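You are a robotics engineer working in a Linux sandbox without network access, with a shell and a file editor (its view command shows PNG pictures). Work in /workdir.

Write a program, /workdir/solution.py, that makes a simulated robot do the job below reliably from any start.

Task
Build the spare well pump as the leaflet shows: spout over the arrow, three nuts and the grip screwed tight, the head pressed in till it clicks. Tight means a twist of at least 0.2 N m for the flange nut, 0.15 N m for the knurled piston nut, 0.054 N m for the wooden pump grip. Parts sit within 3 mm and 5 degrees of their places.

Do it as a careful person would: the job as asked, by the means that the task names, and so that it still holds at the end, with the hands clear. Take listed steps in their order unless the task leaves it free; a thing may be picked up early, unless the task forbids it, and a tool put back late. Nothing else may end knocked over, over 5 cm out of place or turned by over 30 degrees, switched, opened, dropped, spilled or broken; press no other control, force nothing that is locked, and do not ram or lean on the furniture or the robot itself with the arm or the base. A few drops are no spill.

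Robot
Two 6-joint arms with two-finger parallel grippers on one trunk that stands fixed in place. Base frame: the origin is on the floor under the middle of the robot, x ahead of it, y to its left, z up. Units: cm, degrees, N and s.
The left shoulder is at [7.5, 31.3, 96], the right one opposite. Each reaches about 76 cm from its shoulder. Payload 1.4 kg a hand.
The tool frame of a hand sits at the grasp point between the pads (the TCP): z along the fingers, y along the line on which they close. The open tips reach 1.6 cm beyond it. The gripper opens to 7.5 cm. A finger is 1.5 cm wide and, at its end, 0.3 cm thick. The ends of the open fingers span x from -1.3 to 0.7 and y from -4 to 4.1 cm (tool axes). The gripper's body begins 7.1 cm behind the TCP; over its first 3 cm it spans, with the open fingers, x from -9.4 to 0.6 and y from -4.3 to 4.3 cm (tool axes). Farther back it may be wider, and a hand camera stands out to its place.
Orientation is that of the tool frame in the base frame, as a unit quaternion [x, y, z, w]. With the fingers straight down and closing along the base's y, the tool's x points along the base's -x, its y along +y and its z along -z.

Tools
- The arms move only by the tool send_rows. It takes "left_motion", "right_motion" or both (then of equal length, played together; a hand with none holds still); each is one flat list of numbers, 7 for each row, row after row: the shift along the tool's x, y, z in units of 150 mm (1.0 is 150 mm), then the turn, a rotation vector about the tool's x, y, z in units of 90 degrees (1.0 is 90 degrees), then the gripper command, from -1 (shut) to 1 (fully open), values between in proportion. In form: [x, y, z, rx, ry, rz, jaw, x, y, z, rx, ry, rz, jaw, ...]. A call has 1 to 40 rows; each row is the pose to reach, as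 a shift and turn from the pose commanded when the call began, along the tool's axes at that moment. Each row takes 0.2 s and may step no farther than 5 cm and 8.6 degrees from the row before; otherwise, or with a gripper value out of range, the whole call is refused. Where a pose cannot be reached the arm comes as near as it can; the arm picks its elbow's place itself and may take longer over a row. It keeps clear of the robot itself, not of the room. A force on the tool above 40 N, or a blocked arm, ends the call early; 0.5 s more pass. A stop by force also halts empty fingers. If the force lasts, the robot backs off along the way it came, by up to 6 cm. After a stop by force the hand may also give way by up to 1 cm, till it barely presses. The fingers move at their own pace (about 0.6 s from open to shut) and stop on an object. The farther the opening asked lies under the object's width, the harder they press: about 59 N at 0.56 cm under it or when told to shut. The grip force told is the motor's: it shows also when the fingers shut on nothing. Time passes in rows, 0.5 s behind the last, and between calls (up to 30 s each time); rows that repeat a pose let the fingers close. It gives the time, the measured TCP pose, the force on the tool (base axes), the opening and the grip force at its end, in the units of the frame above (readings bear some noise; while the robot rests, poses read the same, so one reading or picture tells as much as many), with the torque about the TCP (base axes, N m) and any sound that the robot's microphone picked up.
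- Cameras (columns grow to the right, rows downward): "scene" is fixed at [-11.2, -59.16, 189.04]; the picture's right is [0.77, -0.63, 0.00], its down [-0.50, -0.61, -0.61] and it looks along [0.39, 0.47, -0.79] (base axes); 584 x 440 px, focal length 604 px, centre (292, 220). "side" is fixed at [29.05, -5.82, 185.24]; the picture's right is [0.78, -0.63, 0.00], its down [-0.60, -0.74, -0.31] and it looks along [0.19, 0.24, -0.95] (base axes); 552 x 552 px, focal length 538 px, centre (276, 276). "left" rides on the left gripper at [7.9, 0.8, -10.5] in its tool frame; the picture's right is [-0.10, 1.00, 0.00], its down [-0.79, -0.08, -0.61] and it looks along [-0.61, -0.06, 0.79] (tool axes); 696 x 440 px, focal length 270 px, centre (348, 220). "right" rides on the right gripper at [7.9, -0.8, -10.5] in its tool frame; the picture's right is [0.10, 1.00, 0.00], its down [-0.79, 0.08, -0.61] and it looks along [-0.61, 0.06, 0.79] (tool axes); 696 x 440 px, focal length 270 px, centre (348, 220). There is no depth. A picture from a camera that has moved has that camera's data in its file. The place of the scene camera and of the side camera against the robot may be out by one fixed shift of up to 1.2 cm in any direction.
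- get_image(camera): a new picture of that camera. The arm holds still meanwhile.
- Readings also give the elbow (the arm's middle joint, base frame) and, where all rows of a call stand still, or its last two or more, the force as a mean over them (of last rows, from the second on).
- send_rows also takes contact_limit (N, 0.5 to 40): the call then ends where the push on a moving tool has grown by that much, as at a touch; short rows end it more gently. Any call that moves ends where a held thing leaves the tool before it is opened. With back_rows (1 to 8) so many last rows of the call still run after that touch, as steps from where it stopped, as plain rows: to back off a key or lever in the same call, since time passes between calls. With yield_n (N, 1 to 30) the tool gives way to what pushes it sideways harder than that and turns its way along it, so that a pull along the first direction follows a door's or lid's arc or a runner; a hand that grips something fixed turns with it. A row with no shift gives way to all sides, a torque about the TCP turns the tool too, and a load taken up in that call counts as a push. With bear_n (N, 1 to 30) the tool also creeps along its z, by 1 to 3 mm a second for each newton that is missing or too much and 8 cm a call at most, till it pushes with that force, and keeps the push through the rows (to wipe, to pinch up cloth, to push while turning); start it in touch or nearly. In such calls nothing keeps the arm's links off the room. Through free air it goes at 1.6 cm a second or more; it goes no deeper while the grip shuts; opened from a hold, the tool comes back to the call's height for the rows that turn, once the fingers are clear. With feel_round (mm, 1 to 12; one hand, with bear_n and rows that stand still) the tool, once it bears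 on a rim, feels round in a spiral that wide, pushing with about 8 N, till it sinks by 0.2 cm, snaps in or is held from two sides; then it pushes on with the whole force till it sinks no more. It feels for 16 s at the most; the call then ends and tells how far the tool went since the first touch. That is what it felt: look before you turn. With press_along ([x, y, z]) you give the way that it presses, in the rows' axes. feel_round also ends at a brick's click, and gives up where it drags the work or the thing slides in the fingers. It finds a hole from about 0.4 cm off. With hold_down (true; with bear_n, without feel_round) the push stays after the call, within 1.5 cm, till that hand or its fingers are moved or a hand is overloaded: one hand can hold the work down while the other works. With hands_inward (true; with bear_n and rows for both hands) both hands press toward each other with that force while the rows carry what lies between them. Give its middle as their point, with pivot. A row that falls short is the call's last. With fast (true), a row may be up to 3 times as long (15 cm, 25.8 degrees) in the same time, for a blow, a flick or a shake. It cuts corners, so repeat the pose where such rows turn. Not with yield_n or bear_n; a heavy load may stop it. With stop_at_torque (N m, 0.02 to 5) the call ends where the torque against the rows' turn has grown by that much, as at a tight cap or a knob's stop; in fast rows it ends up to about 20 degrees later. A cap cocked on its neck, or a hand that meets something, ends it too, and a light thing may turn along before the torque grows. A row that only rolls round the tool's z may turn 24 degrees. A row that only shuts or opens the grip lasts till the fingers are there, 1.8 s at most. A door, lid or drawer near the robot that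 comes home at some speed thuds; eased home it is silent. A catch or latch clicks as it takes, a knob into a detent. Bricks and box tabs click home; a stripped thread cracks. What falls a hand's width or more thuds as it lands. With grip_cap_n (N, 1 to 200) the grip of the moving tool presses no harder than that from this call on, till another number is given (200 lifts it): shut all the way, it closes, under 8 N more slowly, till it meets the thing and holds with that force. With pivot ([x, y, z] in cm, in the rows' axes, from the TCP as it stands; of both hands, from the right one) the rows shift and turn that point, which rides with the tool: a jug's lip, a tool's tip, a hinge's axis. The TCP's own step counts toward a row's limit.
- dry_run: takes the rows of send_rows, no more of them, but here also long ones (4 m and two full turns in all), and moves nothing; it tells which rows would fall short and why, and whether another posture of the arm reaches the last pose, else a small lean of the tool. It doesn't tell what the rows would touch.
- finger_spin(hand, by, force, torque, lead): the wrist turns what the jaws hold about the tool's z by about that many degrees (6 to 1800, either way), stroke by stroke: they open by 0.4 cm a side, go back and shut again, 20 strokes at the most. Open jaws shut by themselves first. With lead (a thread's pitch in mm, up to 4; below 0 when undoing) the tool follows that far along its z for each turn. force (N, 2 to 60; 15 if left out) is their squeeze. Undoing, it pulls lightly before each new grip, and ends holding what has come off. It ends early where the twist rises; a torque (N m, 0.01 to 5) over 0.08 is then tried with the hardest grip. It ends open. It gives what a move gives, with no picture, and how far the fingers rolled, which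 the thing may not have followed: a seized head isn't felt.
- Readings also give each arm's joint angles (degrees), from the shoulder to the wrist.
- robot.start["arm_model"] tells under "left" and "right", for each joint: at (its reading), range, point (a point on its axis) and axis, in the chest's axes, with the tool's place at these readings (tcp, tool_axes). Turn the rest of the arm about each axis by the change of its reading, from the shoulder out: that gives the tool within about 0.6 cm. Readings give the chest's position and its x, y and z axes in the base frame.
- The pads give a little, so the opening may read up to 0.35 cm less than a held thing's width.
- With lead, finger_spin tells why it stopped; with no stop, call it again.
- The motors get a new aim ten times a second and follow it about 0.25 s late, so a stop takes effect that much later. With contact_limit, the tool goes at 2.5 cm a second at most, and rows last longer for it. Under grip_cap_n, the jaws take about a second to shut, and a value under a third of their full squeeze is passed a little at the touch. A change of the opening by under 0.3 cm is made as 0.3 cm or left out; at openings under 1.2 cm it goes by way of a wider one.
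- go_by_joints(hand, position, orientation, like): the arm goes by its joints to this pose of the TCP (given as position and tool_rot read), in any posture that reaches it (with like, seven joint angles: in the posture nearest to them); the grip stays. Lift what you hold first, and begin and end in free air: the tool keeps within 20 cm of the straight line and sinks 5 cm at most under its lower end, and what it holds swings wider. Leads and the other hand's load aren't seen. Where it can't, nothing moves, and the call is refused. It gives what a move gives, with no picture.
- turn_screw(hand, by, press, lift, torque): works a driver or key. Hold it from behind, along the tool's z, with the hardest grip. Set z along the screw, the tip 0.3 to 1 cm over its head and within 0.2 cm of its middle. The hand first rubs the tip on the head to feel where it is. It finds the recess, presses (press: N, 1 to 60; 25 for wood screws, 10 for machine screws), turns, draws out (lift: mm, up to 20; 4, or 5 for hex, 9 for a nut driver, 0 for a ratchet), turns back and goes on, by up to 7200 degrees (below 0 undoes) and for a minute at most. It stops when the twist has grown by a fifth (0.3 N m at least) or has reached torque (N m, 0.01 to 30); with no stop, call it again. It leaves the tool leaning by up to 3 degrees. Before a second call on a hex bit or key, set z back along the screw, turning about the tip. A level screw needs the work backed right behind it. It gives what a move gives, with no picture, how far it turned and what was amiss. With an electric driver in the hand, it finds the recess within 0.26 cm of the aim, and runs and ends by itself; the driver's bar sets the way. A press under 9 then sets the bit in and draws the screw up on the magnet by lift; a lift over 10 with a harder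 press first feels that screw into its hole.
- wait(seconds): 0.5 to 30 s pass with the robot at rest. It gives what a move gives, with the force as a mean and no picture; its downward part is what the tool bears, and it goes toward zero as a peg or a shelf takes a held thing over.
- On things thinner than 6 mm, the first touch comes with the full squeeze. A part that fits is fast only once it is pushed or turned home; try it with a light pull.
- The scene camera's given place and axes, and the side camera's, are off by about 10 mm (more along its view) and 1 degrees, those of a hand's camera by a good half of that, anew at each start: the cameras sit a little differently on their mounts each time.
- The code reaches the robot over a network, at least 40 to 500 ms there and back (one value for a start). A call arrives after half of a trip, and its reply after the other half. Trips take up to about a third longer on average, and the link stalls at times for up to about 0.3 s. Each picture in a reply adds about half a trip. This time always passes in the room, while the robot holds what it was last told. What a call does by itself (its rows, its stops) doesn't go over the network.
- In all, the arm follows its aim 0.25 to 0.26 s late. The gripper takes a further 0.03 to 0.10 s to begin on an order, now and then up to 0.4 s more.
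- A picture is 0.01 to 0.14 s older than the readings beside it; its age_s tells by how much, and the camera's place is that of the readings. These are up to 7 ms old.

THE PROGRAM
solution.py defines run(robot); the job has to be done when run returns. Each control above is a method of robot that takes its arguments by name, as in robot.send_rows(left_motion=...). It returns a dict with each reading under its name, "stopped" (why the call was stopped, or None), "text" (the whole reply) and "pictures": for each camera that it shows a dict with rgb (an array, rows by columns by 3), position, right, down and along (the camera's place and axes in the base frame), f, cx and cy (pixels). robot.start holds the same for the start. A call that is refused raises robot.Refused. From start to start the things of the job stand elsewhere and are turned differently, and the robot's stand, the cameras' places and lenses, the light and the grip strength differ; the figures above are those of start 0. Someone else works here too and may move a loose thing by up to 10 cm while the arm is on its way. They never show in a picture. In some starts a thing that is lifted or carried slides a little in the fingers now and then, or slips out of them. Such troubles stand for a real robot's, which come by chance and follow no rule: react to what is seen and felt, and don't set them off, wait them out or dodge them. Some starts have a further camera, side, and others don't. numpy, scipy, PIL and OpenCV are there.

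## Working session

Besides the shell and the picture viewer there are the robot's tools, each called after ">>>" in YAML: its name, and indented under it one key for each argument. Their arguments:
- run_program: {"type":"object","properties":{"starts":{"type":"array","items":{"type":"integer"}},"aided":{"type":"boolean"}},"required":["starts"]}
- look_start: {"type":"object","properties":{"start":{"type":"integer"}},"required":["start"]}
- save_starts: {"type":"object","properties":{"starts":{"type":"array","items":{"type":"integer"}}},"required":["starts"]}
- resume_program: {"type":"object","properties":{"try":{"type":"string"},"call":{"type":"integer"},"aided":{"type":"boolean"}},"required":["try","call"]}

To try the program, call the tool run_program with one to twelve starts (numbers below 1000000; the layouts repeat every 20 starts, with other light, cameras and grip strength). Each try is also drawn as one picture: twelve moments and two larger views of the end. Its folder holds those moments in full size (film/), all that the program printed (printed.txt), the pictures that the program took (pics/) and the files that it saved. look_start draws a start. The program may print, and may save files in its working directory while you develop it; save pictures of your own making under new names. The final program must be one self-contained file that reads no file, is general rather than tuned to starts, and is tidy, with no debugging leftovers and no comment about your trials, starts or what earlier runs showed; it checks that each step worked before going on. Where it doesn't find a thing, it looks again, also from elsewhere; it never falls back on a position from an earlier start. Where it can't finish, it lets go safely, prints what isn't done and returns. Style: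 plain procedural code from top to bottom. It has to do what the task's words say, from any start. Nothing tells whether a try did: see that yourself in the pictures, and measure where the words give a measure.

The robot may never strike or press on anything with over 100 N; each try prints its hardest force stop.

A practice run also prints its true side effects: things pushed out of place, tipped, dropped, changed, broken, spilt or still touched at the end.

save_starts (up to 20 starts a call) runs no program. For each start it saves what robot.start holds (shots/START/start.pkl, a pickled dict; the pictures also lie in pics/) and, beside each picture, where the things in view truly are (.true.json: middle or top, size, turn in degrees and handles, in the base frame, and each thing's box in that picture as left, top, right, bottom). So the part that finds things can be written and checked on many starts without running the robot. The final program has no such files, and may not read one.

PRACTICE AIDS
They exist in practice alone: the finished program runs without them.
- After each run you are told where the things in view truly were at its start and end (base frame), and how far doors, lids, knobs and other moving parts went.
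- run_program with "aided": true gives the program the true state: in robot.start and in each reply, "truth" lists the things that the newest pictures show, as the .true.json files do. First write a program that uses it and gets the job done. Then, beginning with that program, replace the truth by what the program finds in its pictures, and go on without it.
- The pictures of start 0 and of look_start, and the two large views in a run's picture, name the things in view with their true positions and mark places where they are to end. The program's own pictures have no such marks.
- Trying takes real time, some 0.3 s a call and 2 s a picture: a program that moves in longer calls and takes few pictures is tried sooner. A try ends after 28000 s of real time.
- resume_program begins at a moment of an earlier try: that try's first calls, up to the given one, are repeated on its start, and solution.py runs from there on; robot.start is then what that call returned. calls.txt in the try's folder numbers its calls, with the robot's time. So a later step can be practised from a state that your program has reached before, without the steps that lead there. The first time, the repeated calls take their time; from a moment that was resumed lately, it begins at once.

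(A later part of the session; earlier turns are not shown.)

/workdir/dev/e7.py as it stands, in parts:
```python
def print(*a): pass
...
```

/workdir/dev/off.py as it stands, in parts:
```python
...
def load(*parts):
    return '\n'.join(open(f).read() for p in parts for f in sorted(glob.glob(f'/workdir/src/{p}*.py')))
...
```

```bash
cd /workdir; cat dev/hook.py dev/x4.py dev/off.py dev/t_find.py mk.sh lg.sh; ls v/src_old_1; ls; ls tries 2>/dev/null | tail -5
```

```text
# ================= dev hooks
import pickle, os, time, json
np.set_printoptions(precision=2, suppress=True, linewidth=200)
DEV = SimpleNamespace(calls=0, log=None, truth=None, n=0, save=True, t0=time.time())
TN={'pump foot':'foot','rubber gasket':'gasket','brass poppet':'poppet','pump barrel':'barrel','pump piston':'piston','leather seal':'seal','flange nut':'nut','knurled piston nut':'knurl','pump head':'head','wooden pump grip':'grip','pump board':'board'}
def L(*a):
    if DEV.log is None: DEV.log = open('log.txt', 'w')
    print(*a, file=DEV.log, flush=True)
def P(*a):
    print(*a); L(*a)
def extra(r):
    return [l for l in r['text'].split('\n') if l.strip() and not l.startswith(('t:', 'left_', 'right_', 'chest', 'left joints allow', 'right joints allow', 'stops so far', 'stopped in'))]
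def hp(T):
    return f'({T[0,3]:.2f} {T[1,3]:.2f} {T[2,3]:.2f} h{heading_of(T):.1f} p{between(T[:3,2],-Z):.1f} r{np.degrees(np.arcsin(T[2,1])):.1f})'
class Rob:
    def __init__(s, r): s.r = r; s.start = r.start
    def __getattr__(s, n):
        f = getattr(s.r, n)
        def g(**k):
            DEV.calls += 1
            r = f(**k); DEV.last = r
            if 'truth' in r and r['truth']: DEV.truth = r['truth']
            if n == 'get_image': DEV.pic = r['pictures'][k['camera']]
            return r
        return g
_send = send
def send(legs, **o):
    d = _send(legs, **o); r = world.reply
    for h, rows in legs.items():
        e = world.read[h] @ inverse(rows[-1][0])
        L(f"#{DEV.calls} t{r['t']:.0f} {h[0]} n{len(rows)} {hp(where(h))} lag{world.read[h][:3,3]-rows[-1][0][:3,3]} {step_of(e)[3:].round(1)} F{r[h+'_force']} T{r[h+'_wrist_torque']} g{r[h+'_finger_gap']}/{r[h+'_grip_force']}", o or '', r['stopped'] or '', extra(r) or '')
    return d
def draw(view, k=2):
    im = cv2.resize((view.rgb[:,:,::-1]**0.8*255).astype(np.uint8), None, fx=k, fy=k, interpolation=cv2.INTER_CUBIC)
    bodies = scene_bodies({})
    for (body,T),(idx,o) in zip(bodies, visible_edges(view,bodies,bodies)):
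        if body is CARRIAGE or not len(idx): continue
        for u in trace(view,body,T,idx).pixels: cv2.circle(im,tuple(((u+0.5)*k-0.5).round().astype(int)),1,(0,255,0),-1)
    return im[::-1,::-1].copy()
def rep(r): return ' '.join(f'{n[:4]}:{v.size:.0f}/{v.met*100:.0f}'+(f'/t{v.tint*100:.0f}!' if poor(v) else '') for n,v in r.items() if v.size>60 or n in HANDS)
def pp(T): return f'({T[0,3]:.2f} {T[1,3]:.2f} {T[2,3]:.2f} tilt{between(T[:3,2],Z):.1f}@{bearing(T[:3,2]):.0f} yaw{bearing(T[:3,0]):.1f})'
_look = look
def look(hand):
    before = where(hand); bh = {n: where(n) for h in HANDS for n in carried(h)[:1] if n in SEATS}
    v = _look(hand)
    L(f'#{DEV.calls} look {hand[0]} dT{step_of(inverse(before)@where(hand))}', rep(v.report), '|', *[f'{n} d{where(n)[:3,3]-T[:3,3]} off{where(n)[:3,3]-entry(n)} tilt{between(where(n)[:3,2],Z):.1f}' for n,T in bh.items()])
    if DEV.save: cv2.imwrite(f'o{DEV.calls:04d}.jpg', draw(v))
    return v
def truth(*names):
    for t in DEV.truth or ():
        if TN.get(t['name']) in names or not names: P('   truth', {k: v for k, v in t.items() if k not in ('box', 'size')})
def checkpoint(tag):
    d = dict(vars(world)); d.pop('robot'); d['calls'] = DEV.calls
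    pickle.dump(d, open(f'ck_{tag}.pkl', 'wb')); P(f"== {tag} call {DEV.calls} t {world.reply['t']:.0f} real {time.time()-DEV.t0:.0f}")
def restore(robot, path):
    d = pickle.load(open('/workdir/runs/' + path, 'rb')); DEV.calls = d.pop('calls'); vars(world).update(d); world.robot = Rob(robot); note(robot.start); world.grasp = getattr(world, 'grasp', {})
def snap(cam):
    world.robot.get_image(camera=cam)
_picture = picture
def picture(hand):
    d = dict(vars(world)); d.pop('robot'); d['reply'] = {k: v for k, v in d['reply'].items() if k != 'pictures'}
    d.pop('views', None)
    state = pickle.dumps(d)
    v = _picture(hand)
    if DEV.save:
        pic = dict(DEV.pic); pic['rgb'] = cv2.imencode('.png', np.asarray(pic['rgb']), [cv2.IMWRITE_PNG_COMPRESSION, 1])[1]
        pickle.dump((hand, state, pic), open(f's{DEV.calls:04d}.pkl', 'wb'))
    return v
def rel(n, b='foot'): P(n, 'on', b, pp(inverse(where(b)) @ where(n)))
def tr(*names): return [(TN.get(t['name']),t['centre'][2],t['yaw']) for t in DEV.truth if TN.get(t['name']) in names]
def run(robot):
    restore(robot,'045_start1/ck_griptight.pkl')
    A=list(world.grasp)[0]; B=OTHER[A]; heading=heading_of(where(A))
    job=SimpleNamespace(key='rod',hold=hold_on('rod',0,90),gap=2.18,first=-85,last=-5)
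    for gap in (2.18,0,2.18,0):
        go(B,stroke_pose(job,-85),2.18); set_jaws(B,gap,3)
        out=[]
        for h in (-70,-55,-40):
            rows=sweep(B,job,h-15,h,gap,5); send({B:rows+rows[-1:]*4}); out.append((world.reply[B+'_wrist_torque'][2],world.reply[A+'_wrist_torque'][2]))
        P(gap,out); set_jaws(B,2.18,2); send({B:sweep(B,job,-40,-85,2.18)},fast=True)
    withdraw(B); look(B)
    attach('grip',A)
    T=shift(z=-(apply(inverse(where('barrel')),where('piston')[:3,3])[2]-2.2))@where(A)
    go(A,T,step=0.4); slacken(A); look(B); P(tr('piston','grip'))
    job=plan_strokes(B,'neck',(92,85),where(A)); job.first=job.last=(job.first+job.last)/2
    begin_strokes(B,job); set_jaws(B,0,3)
    p=where('grip')[:3,3]; T=where(A)
    for f in (0,8,16,24):
        set_jaws(B,0,2)
        push(A,T,p,-f*Z)
        push(A,turn(Z,-12,p)@T,p,-f*Z); push(A,turn(Z,-25,p)@T,p,-f*Z); r=world.reply
        set_jaws(B,2.18,2); push(A,turn(Z,-25,p)@T,p,0*Z); look(B)
        P(f,r[A+'_force'],r[A+'_wrist_torque'],extra(r),tr('piston','grip'))
        push(A,shift(z=0.5)@T,p,0*Z); look(B); P('   back',tr('piston','grip'))
import pickle,glob,sys,os,time
def load(*parts):
    return '\n'.join(open(f).read() for p in parts for f in sorted(glob.glob(f'/workdir/src/{p}*.py')))
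exec(compile(load('[a-z]'),'sol','exec'))
np.set_printoptions(precision=2, suppress=True, linewidth=180)
TN={'pump foot':'foot','rubber gasket':'gasket','brass poppet':'poppet','pump barrel':'barrel','pump piston':'piston','leather seal':'seal','flange nut':'nut','knurled piston nut':'knurl','pump head':'head','wooden pump grip':'grip','pump board':'board'}
MID={'foot':(-0.7,0,3.2),'gasket':(0,0,.15),'poppet':(0,0,1.62),'barrel':(2.65,0,6.22),'piston':(0,0,8.25),'seal':(0,0,.7),'nut':(0,0,.8),'knurl':(0,0,1.3),'head':(0,0,1.38),'grip':(0,0,1.94),'board':(0,0,0)}
def truth_poses(L):
    out={}
    for t in L:
        n=TN[t['name']]; T=shift(*t['centre'])@turn(Z,t['yaw']-90)@shift(*-np.array(MID[n]))
        if n=='nut':
            n='nut1' if 'nut1' not in out or norm(out['nut1'][0][:3,3]-T[:3,3])<0.5 else 'nut2'
        out[n]=(T,t.get('tilt',0))
    if 'head' in out and 'gasket' in out and 'board' not in out:
        G=out['gasket'][0]; B=G@shift(-10,29,-0.8); out['board']=(B,0)
    if 'board' in out and out['board'][0][0,0]<0: out['board']=(out['board'][0]@turn(Z,180),0)
    return out
def draw(view,names=None,k=2,gamma=1):
    im=cv2.resize((view.rgb[:,:,::-1]**gamma*255).astype(np.uint8),None,fx=k,fy=k,interpolation=cv2.INTER_CUBIC)
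    bodies=scene_bodies({})
    for (body,T),(idx,o) in zip(bodies,visible_edges(view,bodies,bodies)):
        if body is CARRIAGE or not len(idx): continue
        for u in trace(view,body,T,idx).pixels: cv2.circle(im,tuple(((u+0.5)*k-0.5).round().astype(int)),0 if k<3 else 1,(0,255,0),-1)
    return im[::-1,::-1].copy()
def rep(r): return ' '.join(f'{n}:{v.size:.0f}/{v.met:.2f}/{v.tint:.2f}' for n,v in r.items())
def shot(f):
    hand,state,pic=pickle.load(open(f,'rb')); pic['rgb']=cv2.imdecode(pic['rgb'],1); return hand,pickle.loads(state),pic
def ck(path):
    d=pickle.load(open('/workdir/runs/'+path,'rb')); d.pop('calls'); vars(world).update(d)
def hp(T):
    return f'({T[0,3]:.2f} {T[1,3]:.2f} {T[2,3]:.2f} h{heading_of(T):.1f} p{between(T[:3,2],-Z):.1f} r{np.degrees(np.arcsin(T[2,1])):.1f})'
from off import *
from lay import layout
out={}
for d in sorted(glob.glob('../runs/009_*')+glob.glob('../runs/007_*')):
    s=int(d.split('start')[1])
    if len(sys.argv)>1 and str(s) not in sys.argv: continue
    L=pickle.load(open(d+'/log.pkl','rb'))
    st=L[-1][1] if L[-1][0]=='start' else pickle.load(open(f'../shots/{s}/start.pkl','rb'))
    L=[l for l in L if l[0]!='start']; t0=time.time()
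    start_filter(st); TP=truth_poses(layout(s%20)); V=[]
    for tag,r,last in L:
        h=list(r['pictures'])[0]
        for k in HANDS: note_pose(k,read_pose(last,k)); world.gap[k]=last[k+'_finger_gap']
        v=new_view(h,r['pictures'][h]); paint(v); v.raw=r['pictures'][h]['rgb']
        V.append(v)
    t1=time.time(); R=survey(V); t2=t3=time.time()
    B=TP['board'][0]@inverse(where('board')); txt=''
    for n in PARTS:
        if n not in world.frames: txt+=f' {n}:MISSING'; continue
        T=B@where(n); mid=MID[n.rstrip('12')]
        e=min(norm(apply(T,mid)-apply(TP[m][0],mid)) for m in TP if m.rstrip('12')==n.rstrip('12'))
        txt+=f' {n[:3]} {e:.2f}'+(f'/t{between(T[:3,2],Z):.0f}v{TP[n][1]}' if TP[n][1]>3 or between(T[:3,2],Z)>2 else '')+(f'/y{wrap(bearing(T[:3,0])-bearing(TP[n][0][:3,0])):.0f}' if n in('foot','barrel') else '')
    print(s,f'{t1-t0:.0f}+{t2-t1:.0f}+{t3-t2:.0f}s',txt); print('     poor:',[(i,n,round(float(x.met),2),round(float(x.tint),2)) for i,r in enumerate(R) for n,x in r.items() if poor(x)])
    print('     lens',*[step_of(inverse(LENS[h])@world.frames[h+' lens'].T) for h in HANDS],'fingers',np.array([r[v.hand].met for v,r in zip(V,R)]))
    out[s]=([dict(hand=v.hand,raw=v.raw,T=v.T,read=v.read[v.hand],gap=v.gap[v.hand],lens=world.frames[v.hand+' lens'].T.copy(),met=np.mean([x.met for x in r.values()])) for v,r in zip(V,R)],{n:where(n) for n in world.frames if n in SHAPES})
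    if len(sys.argv)>1:
        for i,v in enumerate(V): cv2.imwrite(f'../v/b{i}.png',draw(v))
if len(sys.argv)==1: pickle.dump(out,open('boot.pkl','wb'))
#!/bin/bash
cd /workdir; cat src/[a-z]*.py dev/hook.py dev/$1.py > solution.py; python -m py_compile solution.py
#!/bin/bash
# lg.sh [pattern] [run]
d=$(ls -d /workdir/runs/${2}* | tail -1); grep -E "${1:-.}" $d/log.txt | sed -e 's/ F\[.*\] g/ g/' -e 's/  */ /g' | cut -c1-${W:-260}
a_geometry.py
b_shapes.py
c_arm.py
d_estimate.py
e_vision.py
f_find.py
g_plan.py
h_move.py
i_handle.py
j_screw.py
__pycache__
dev
lg.sh
mk.sh
pics
runs
shots
solution.py
src
start0
v
```

```bash
cd /workdir; grep -n "def look_both" -A8 v/src_old_1/*.py; cat dev/x1.py dev/x2.py dev/x3.py dev/lay.py dev/mont.py; ls runs | tail -60 | tr '\n' ' '; du -sh runs; df -h . | tail -1
```

```text
v/src_old_1/i_handle.py:168:def look_both(hand):
v/src_old_1/i_handle.py-169-    look(OTHER[hand])
v/src_old_1/i_handle.py-170-    return look(hand)
v/src_old_1/i_handle.py-171-
v/src_old_1/i_handle.py-172-
v/src_old_1/i_handle.py-173-def depth_of(name):
v/src_old_1/i_handle.py-174-    return (entry(name) - where(name)[:3, 3]) @ where(SEATS[name][0])[:3, 2]
v/src_old_1/i_handle.py-175-
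v/src_old_1/i_handle.py-176-
def run(robot):
    begin(Rob(robot))
    survey(look_round())
    checkpoint('survey')
    put_in('gasket', (35, 25, 45), (-90,), 0.07); rel('gasket'); checkpoint('gasket')
    world.covered.add('gasket')
    put_in('poppet', (40, 30, 50), (-50, -70, -30), 0.08); rel('poppet'); checkpoint('poppet')
    put_in('barrel', (45, 55, 35, 65), (-50,), 0.07); rel('barrel'); checkpoint('barrel')
    world.covered.add('poppet')
    if where('nut1')[1,3] < where('nut2')[1,3]:
        a,b=where('nut1'),where('nut2'); lay('nut1',b); lay('nut2',a)
    name='nut1'
    hand, heading = fetch(name, ['left'], (50,45,40), (-55,))
    for _ in range(3):
        settle(hand, held_at(name, heading, 0.3), holes(name), 0.04); look_both(hand)
    checkpoint('nutover')
def locate_on(name, views):
    base, point, way = SEATS[name]
    world.frames.pop(name, None)
    depths = np.arange(-0.4, way + 0.2, 0.05)
    masked = [(v, uncovered(v, v.hands)) for v in views]
    scores = match(SHAPES[name], where(base) @ shift(*point), -np.outer(depths, Z), masked, 0.05)
    L('scores', scores[::2])
    set_frame(name, base, shift(*point) @ shift(z=-depths[scores.argmax()]), (0.03, 0.03, 0.1, 1, 1, 0.1))
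def run(robot):
    restore(robot,'020_start1/ck_nutover.pkl')
    name,hand='nut1','left'
    let_go(hand,name,'foot')
    locate_on(name,[picture(hand)]); look_both(hand); rel(name)
    hold=hold_on(name,0,50)
    first,last=-15,-105
    pt=where(name)[:3,3].copy(); pt[:2]=entry(name)[:2]
    world.trim[hand]=np.eye(4)
    go(hand, upright(hold,pt,-55))
    send({hand: arc(hand,hold,pt,-55,first,4.2)})
    look(hand)
    for i in range(34):
        pt=where(name)[:3,3].copy(); pt[:2]=entry(name)[:2]
        T=command(hand,upright(hold,pt,first))
        rows=[(T,4.2),(T,2.35)]+arc(hand,hold,pt,first,last,2.35,0.03)
        ok=send({hand: rows+rows[-1:]}, stop_at_torque=0.25)
        a=heading_of(where(hand))
        world.frames[name].T[2,3]-=0.03
        loosen(name,(0,0,0.02,0,0,0))
        rows=[(world.sent[hand],4.2)]*2+arc(hand,hold,pt,a,first,4.2)[1::2]+[(T,4.2)]
        send({hand: rows}, fast=True)
        if i%3==2 or not ok: look(hand); P(i,ok,a,(inverse(where('foot'))@where(name))[:3,3])
    checkpoint('a')
def run(robot):
    restore(robot,'030_start1/ck_pistonin.pkl')
    name,hand,heading='piston','right',45
    go(hand, held_at(name, heading, -SEATS[name][2]), step=0.6)
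    let_go(hand,name,'foot'); seat(name,10.2,(0.15,0.15,0.05,0.5,0.5,0.1))
    withdraw(hand); look_both(hand); rel(name,'barrel'); truth('piston')
    checkpoint('piston')
    for name,pitches in (('seal',(45,35,55)),('knurl',(50,40,55))):
        hand,heading=fetch(name,HANDS,pitches,(-45,-30,-60))
        enter(hand,name,heading,0.07)
        checkpoint(name+'in')
        go(hand, held_at(name, heading, -SEATS[name][2]+0.8), step=0.4); slacken(hand,name); loosen('piston',(0.1,0.1,0,0.2,0.2,0)); look_both(hand); rel(name,'barrel')
        go(hand, held_at(name, heading, -SEATS[name][2]), step=0.2); slacken(hand,name); look_both(hand); rel(name,'barrel')
        let_go(hand,name,'foot'); seat(name,SEATS[name][3],(0.05,0.05,0.3,1,1,0.1)); world.covered.add(name)
        withdraw(hand); loosen('piston',(0.1,0.1,0,0.2,0.2,0)); look_both(hand); rel('piston','barrel'); truth('piston',name)
        checkpoint(name)
import json,glob,cv2,numpy as np
def layout(s):
    T={}
    for f in glob.glob(f'/workdir/shots/{s}/pics/*.true.json'):
        d=json.load(open(f)); L=d if isinstance(d,list) else d.get('things',d)
        for t in L: T[(t['name'],tuple(t['centre']))]=t
    return list(T.values())
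if __name__=='__main__':
  tiles=[]
  for s in range(20):
    L=layout(s); im=np.full((250,440,3),255,np.uint8); k=3.6
    P=lambda p:(int(220-(p[1]-3)*k),int(250-(p[0]-20)*k))
    hd=[t for t in L if t['name']=='pump head'][0]['centre']
    def rect(c,sz,yaw,col):
        a=np.radians(yaw); u=np.array([np.cos(a),np.sin(a)]); w=np.array([-u[1],u[0]])
        cv2.polylines(im,[np.array([P(np.array(c[:2])+i*u*sz[0]/2+j*w*sz[1]/2) for i,j in((1,1),(1,-1),(-1,-1),(-1,1))])],True,col,1); return w
    rect([hd[0]-4,hd[1]+34],[84,32],-90,(150,150,150))
    for t in L:
        n=t['name']
        if 'board' in n: continue
        if any(w in n for w in('foot','gasket','barrel','grip')) or t.get('tilt',0)>50:
            w=rect(t['centre'],t['size'],t['yaw'],(0,0,0))
            if 'foot' in n: cv2.arrowedLine(im,P(t['centre']),P(np.array(t['centre'][:2])-6*w),(0,0,255),1); cv2.putText(im,str(int(t['yaw']+90)),P(t['centre']),0,0.45,(255,0,0),1)
            if t.get('tilt',0)>50: print(s,t)
        else:
            cv2.circle(im,P(t['centre']),int(t['size'][0]/2*k),(0,0,0),1)
        if not any(w in n for w in('foot','gasket','barrel','grip','head')): cv2.putText(im,{'brass poppet':'pop','flange nut':'n','knurled piston nut':'K','leather seal':'S','pump piston':'PIS'}[n],P(np.array(t['centre'][:2])+[1,-2]),0,0.4,(0,120,0),1)
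    cv2.circle(im,P([49,2]),3,(0,0,255),-1)
    for b in (30,-30): cv2.circle(im,P([6,b]),int(54*k),(220,200,200),1)
    cv2.putText(im,str(s),(5,20),0,0.6,(0,0,255),2); tiles.append(im)
  cv2.imwrite('/workdir/v/a.png',np.vstack([np.hstack(tiles[i:i+4]) for i in range(0,20,4)]))
import sys,glob,cv2,numpy as np
# mont.py RUN ids... [-c x0 y0 x1 y1] [-s scale] [-n cols]
a=sys.argv[1:]; crop=None; sc=0.5; cols=2
if '-c' in a: i=a.index('-c'); crop=list(map(int,a[i+1:i+5])); del a[i:i+5]
if '-s' in a: i=a.index('-s'); sc=float(a[i+1]); del a[i:i+2]
if '-n' in a: i=a.index('-n'); cols=int(a[i+1]); del a[i:i+2]
d=sorted(glob.glob('/workdir/runs/'+(a[0]+'*' if a[0]!='-' else '*')))[-1]; t=[]
for k in a[1:]:
    if k[0]=='f': im=cv2.imread(sorted(glob.glob(d+'/film/*'))[int(k[1:])]); im=cv2.resize(im,(int(1392*sc),int(1392*sc*im.shape[0]/im.shape[1])))
    else:
        if k[0]=='p':
            calls=[int(l.split()[0]) for l in open(d+'/calls.txt') if 'get_image' in l]
            fs=[f for f in sorted(glob.glob(d+'/pics/*.png'),key=lambda f:int(f.split('/')[-1].split('_')[0])) if '/000_' not in f]
            f=fs[calls.index(int(k[1:]))-len(calls)]; im=cv2.imread(f)
            if 'left' in f or 'right' in f: im=im[::-1,::-1]
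            im=cv2.resize((255*(im/255)**0.8).astype(np.uint8),None,fx=2,fy=2,interpolation=cv2.INTER_CUBIC)
        else: im=cv2.imread(d+'/o%04d.jpg'%int(k))
        if crop: im=im[crop[1]:crop[3],crop[0]:crop[2]]
        im=cv2.resize(im,None,fx=sc,fy=sc,interpolation=cv2.INTER_AREA if sc<1 else cv2.INTER_CUBIC)
    t.append(cv2.putText(im.copy(),k,(5,20),0,0.6,(0,0,255),2))
H=max(i.shape[0] for i in t); W=max(i.shape[1] for i in t)
t=[cv2.copyMakeBorder(i,0,H-i.shape[0],0,W-i.shape[1],0) for i in t]; cols=min(cols,len(t))
while len(t)%cols: t.append(t[0]*0)
cv2.imwrite('/workdir/v/a.png',np.vstack([np.hstack(t[i:i+cols]) for i in range(0,len(t),cols)]))
002_start1 003_start1 004_start1 005_start1 006_start1 007_start1 007_start12 007_start7 008_start0 009_start20 009_start22 009_start23 009_start26 009_start27 009_start29 009_start30 009_start33 009_start34 009_start35 009_start37 009_start39 010_start1 011_start1 012_start1 013_start1 014_start1 015_start1 015_start3 016_start1 017_start1 018_start1 019_start1 020_start1 021_start1 022_start1 023_start1 024_start1 025_start1 026_start1 027_start1 028_start1 029_start1 030_start1 031_start1 032_start1 033_start1 034_start1 035_start1 036_start1 037_start1 038_start1 039_start1 040_start1 041_start1 042_start1 043_start1 044_start1 045_start1 046_start1 1.3G	runs
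/dev/vda        252G  3.1G   79G   4% /
```

```bash
cd /workdir; grep -h -E "heard|left the tool" runs/*/log.txt | sed -e 's/.*\] g/ g/' | cut -c1-260 | sort | uniq -c | sort -rn | head -20; grep -h -o -E "\{[^}]*\} [a-z].*|  [a-z]+ [a-z]+ .*\[" runs/*/log.txt | head -5; python - <<'E'
import pickle
d=pickle.load(open('/workdir/runs/041_start1/ck_head.pkl','rb')) if False else None
s=pickle.load(open('/workdir/shots/1/start.pkl','rb')); print({k:(v if k not in('pictures','arm_model','text') else '...') for k,v in s.items()})
E
```

```text
      1  g5.56/56.3   ['heard: snap']
      1  g5.56/55.9  stopped in row 17 (right hand): the force on the tool passed its limit at 42 N (the readings are from after the stop); the commanded pose is now the measured one ['heard: snap']
      1  g5.56/2.2  stopped in row 1 (left hand): the held thing left the tool; the commanded pose is now the measured one ['stopped in row 1 (left hand): the held thing left the tool; the commanded pose is now the measured one']
      1  g5.55/55.0   ['heard: snap']
      1  g2.41/0.7 {'stop_at_torque': 0.25} stopped in row 3 (left hand): the held thing left the tool; the commanded pose is now the measured one ['stopped in row 3 (left hand): the held thing left the tool; the commanded pose is now the measured one']
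      1  g2.37/2.2 {'stop_at_torque': 0.25} stopped in row 10 (left hand): the held thing left the tool; the commanded pose is now the measured one ['stopped in row 10 (left hand): the held thing left the tool; the commanded pose is now the measured one']
      1  g2.37/0.4 {'stop_at_torque': 0.25} stopped in row 14 (left hand): the held thing left the tool; the commanded pose is now the measured one ['stopped in row 14 (left hand): the held thing left the tool; the commanded pose is now the measured one']
      1  g2.31/10.1 {'stop_at_torque': 0.25} stopped in row 3 (left hand): the held thing left the tool; the commanded pose is now the measured one ['stopped in row 3 (left hand): the held thing left the tool; the commanded pose is now the measured one']
      1  g2.31/0.0 {'stop_at_torque': 0.25} stopped in row 14 (left hand): the held thing left the tool; the commanded pose is now the measured one ['stops so far: 1, the hardest at 40 N', 'stopped in row 14 (left hand): the held thing left the tool; the commanded pos
      1  g2.29/0.2 {'stop_at_torque': 0.25} stopped in row 14 (left hand): the held thing left the tool; the commanded pose is now the measured one ['stops so far: 2, the hardest at 50 N', 'stopped in row 14 (left hand): the held thing left the tool; the commanded pos
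      1  g2.29/0.0 {'stop_at_torque': 0.25} stopped in row 14 (left hand): the held thing left the tool; the commanded pose is now the measured one ['stopped in row 14 (left hand): the held thing left the tool; the commanded pose is now the measured one']
      1  g0.0/31.4  stopped in row 5 (right hand): the held thing left the tool; the commanded pose is now the measured one ['heard: thud']
      1   F [-2.  -1.8 -2.5] [ 0.24  0.16 -0.01] dq [-0.07  0.26 -0.65  0.49  0.33 -0.88] tau [-0.22  1.51  1.63  0.88  0.13 -0.21] K [ 168.  335. -145.  104.   22.   14.] ['heard: snap'] None
      1   F [-1.6 -0.4  7.6] [-0.03 -0.06 -0.04] dq [0. 0. 0. 0. 0. 0.] tau [ 0.28 -4.1  -2.53 -0.77  0.14 -0.02] K [ inf -inf -inf -inf  inf -inf] ['heard: snap'] stopped in row 17 (right hand): the force on the tool passed its limit at 42 N (the readings are from af
      1   F [ 7.4  4.1 22. ] [ 0.06 -0.29 -0.17] dq [ -0.05  -1.94  -1.38 -20.64   0.89   0.29] tau [ -0.57 -12.66 -10.68  -4.78  -0.11   0.08] K [695. 373. 442.  13.  -7.  17.] ['heard: snap'] None
  stopped in row 1 (left hand): the held thing left the tool; the commanded pose is now the measured one [
{'stop_at_torque': 0.25} stopped in row 2 (left hand): the torque grew by the amount asked; the commanded pose is now the measured one ['stopped in row 2 (left hand): the torque grew by the amount asked; the commanded pose is now the measured one']
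{'stop_at_torque': 0.25} stopped in row 3 (left hand): the held thing left the tool; the commanded pose is now the measured one ['stopped in row 3 (left hand): the held thing left the tool; the commanded pose is now the measured one']
{'stop_at_torque': 0.25} stopped in row 3 (left hand): the held thing left the tool; the commanded pose is now the measured one ['stopped in row 3 (left hand): the held thing left the tool; the commanded pose is now the measured one']
{'stop_at_torque': 0.25} stopped in row 14 (left hand): the held thing left the tool; the commanded pose is now the measured one ['stopped in row 14 (left hand): the held thing left the tool; the commanded pose is now the measured one']
{'stopped': None, 'text': '...', 't': 0.0, 'left_position': [31.01, 12.14, 95.75], 'left_tool_rot': [0.001, 1.0, -0.001, -0.003], 'left_force': [-0.4, 0.2, 0.0], 'left_wrist_torque': [0.02, 0.01, 0.03], 'left_finger_gap': 7.5, 'left_grip_force': 0.0, 'left_joint angles': [31.2, 16.2, 0.0, 91.2, 72.9, 89.8, 31.1], 'left_elbow': [14.0, 25.08, 121.39], 'right_position': [23.84, -48.49, 101.57], 'right_tool_rot': [0.001, 1.0, -0.004, -0.001], 'right_force': [0.5, -0.7, -0.4], 'right_wrist_torque': [-0.02, 0.01, 0.02], 'right_finger_gap': 7.5, 'right_grip_force': 0.1, 'right_joint angles': [-39.5, 3.9, 0.0, 92.4, 83.4, 90.5, -39.3], 'right_elbow': [8.9, -32.4, 122.29], 'chest position': [-0.0, 0.0, 96.01], 'chest axes': [[1.0, 0.0, 0.0], [0.0, 1.0, 0.0], [0.0, 0.0, 1.0]], 'pictures': '...', 'arm_model': '...'}
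```

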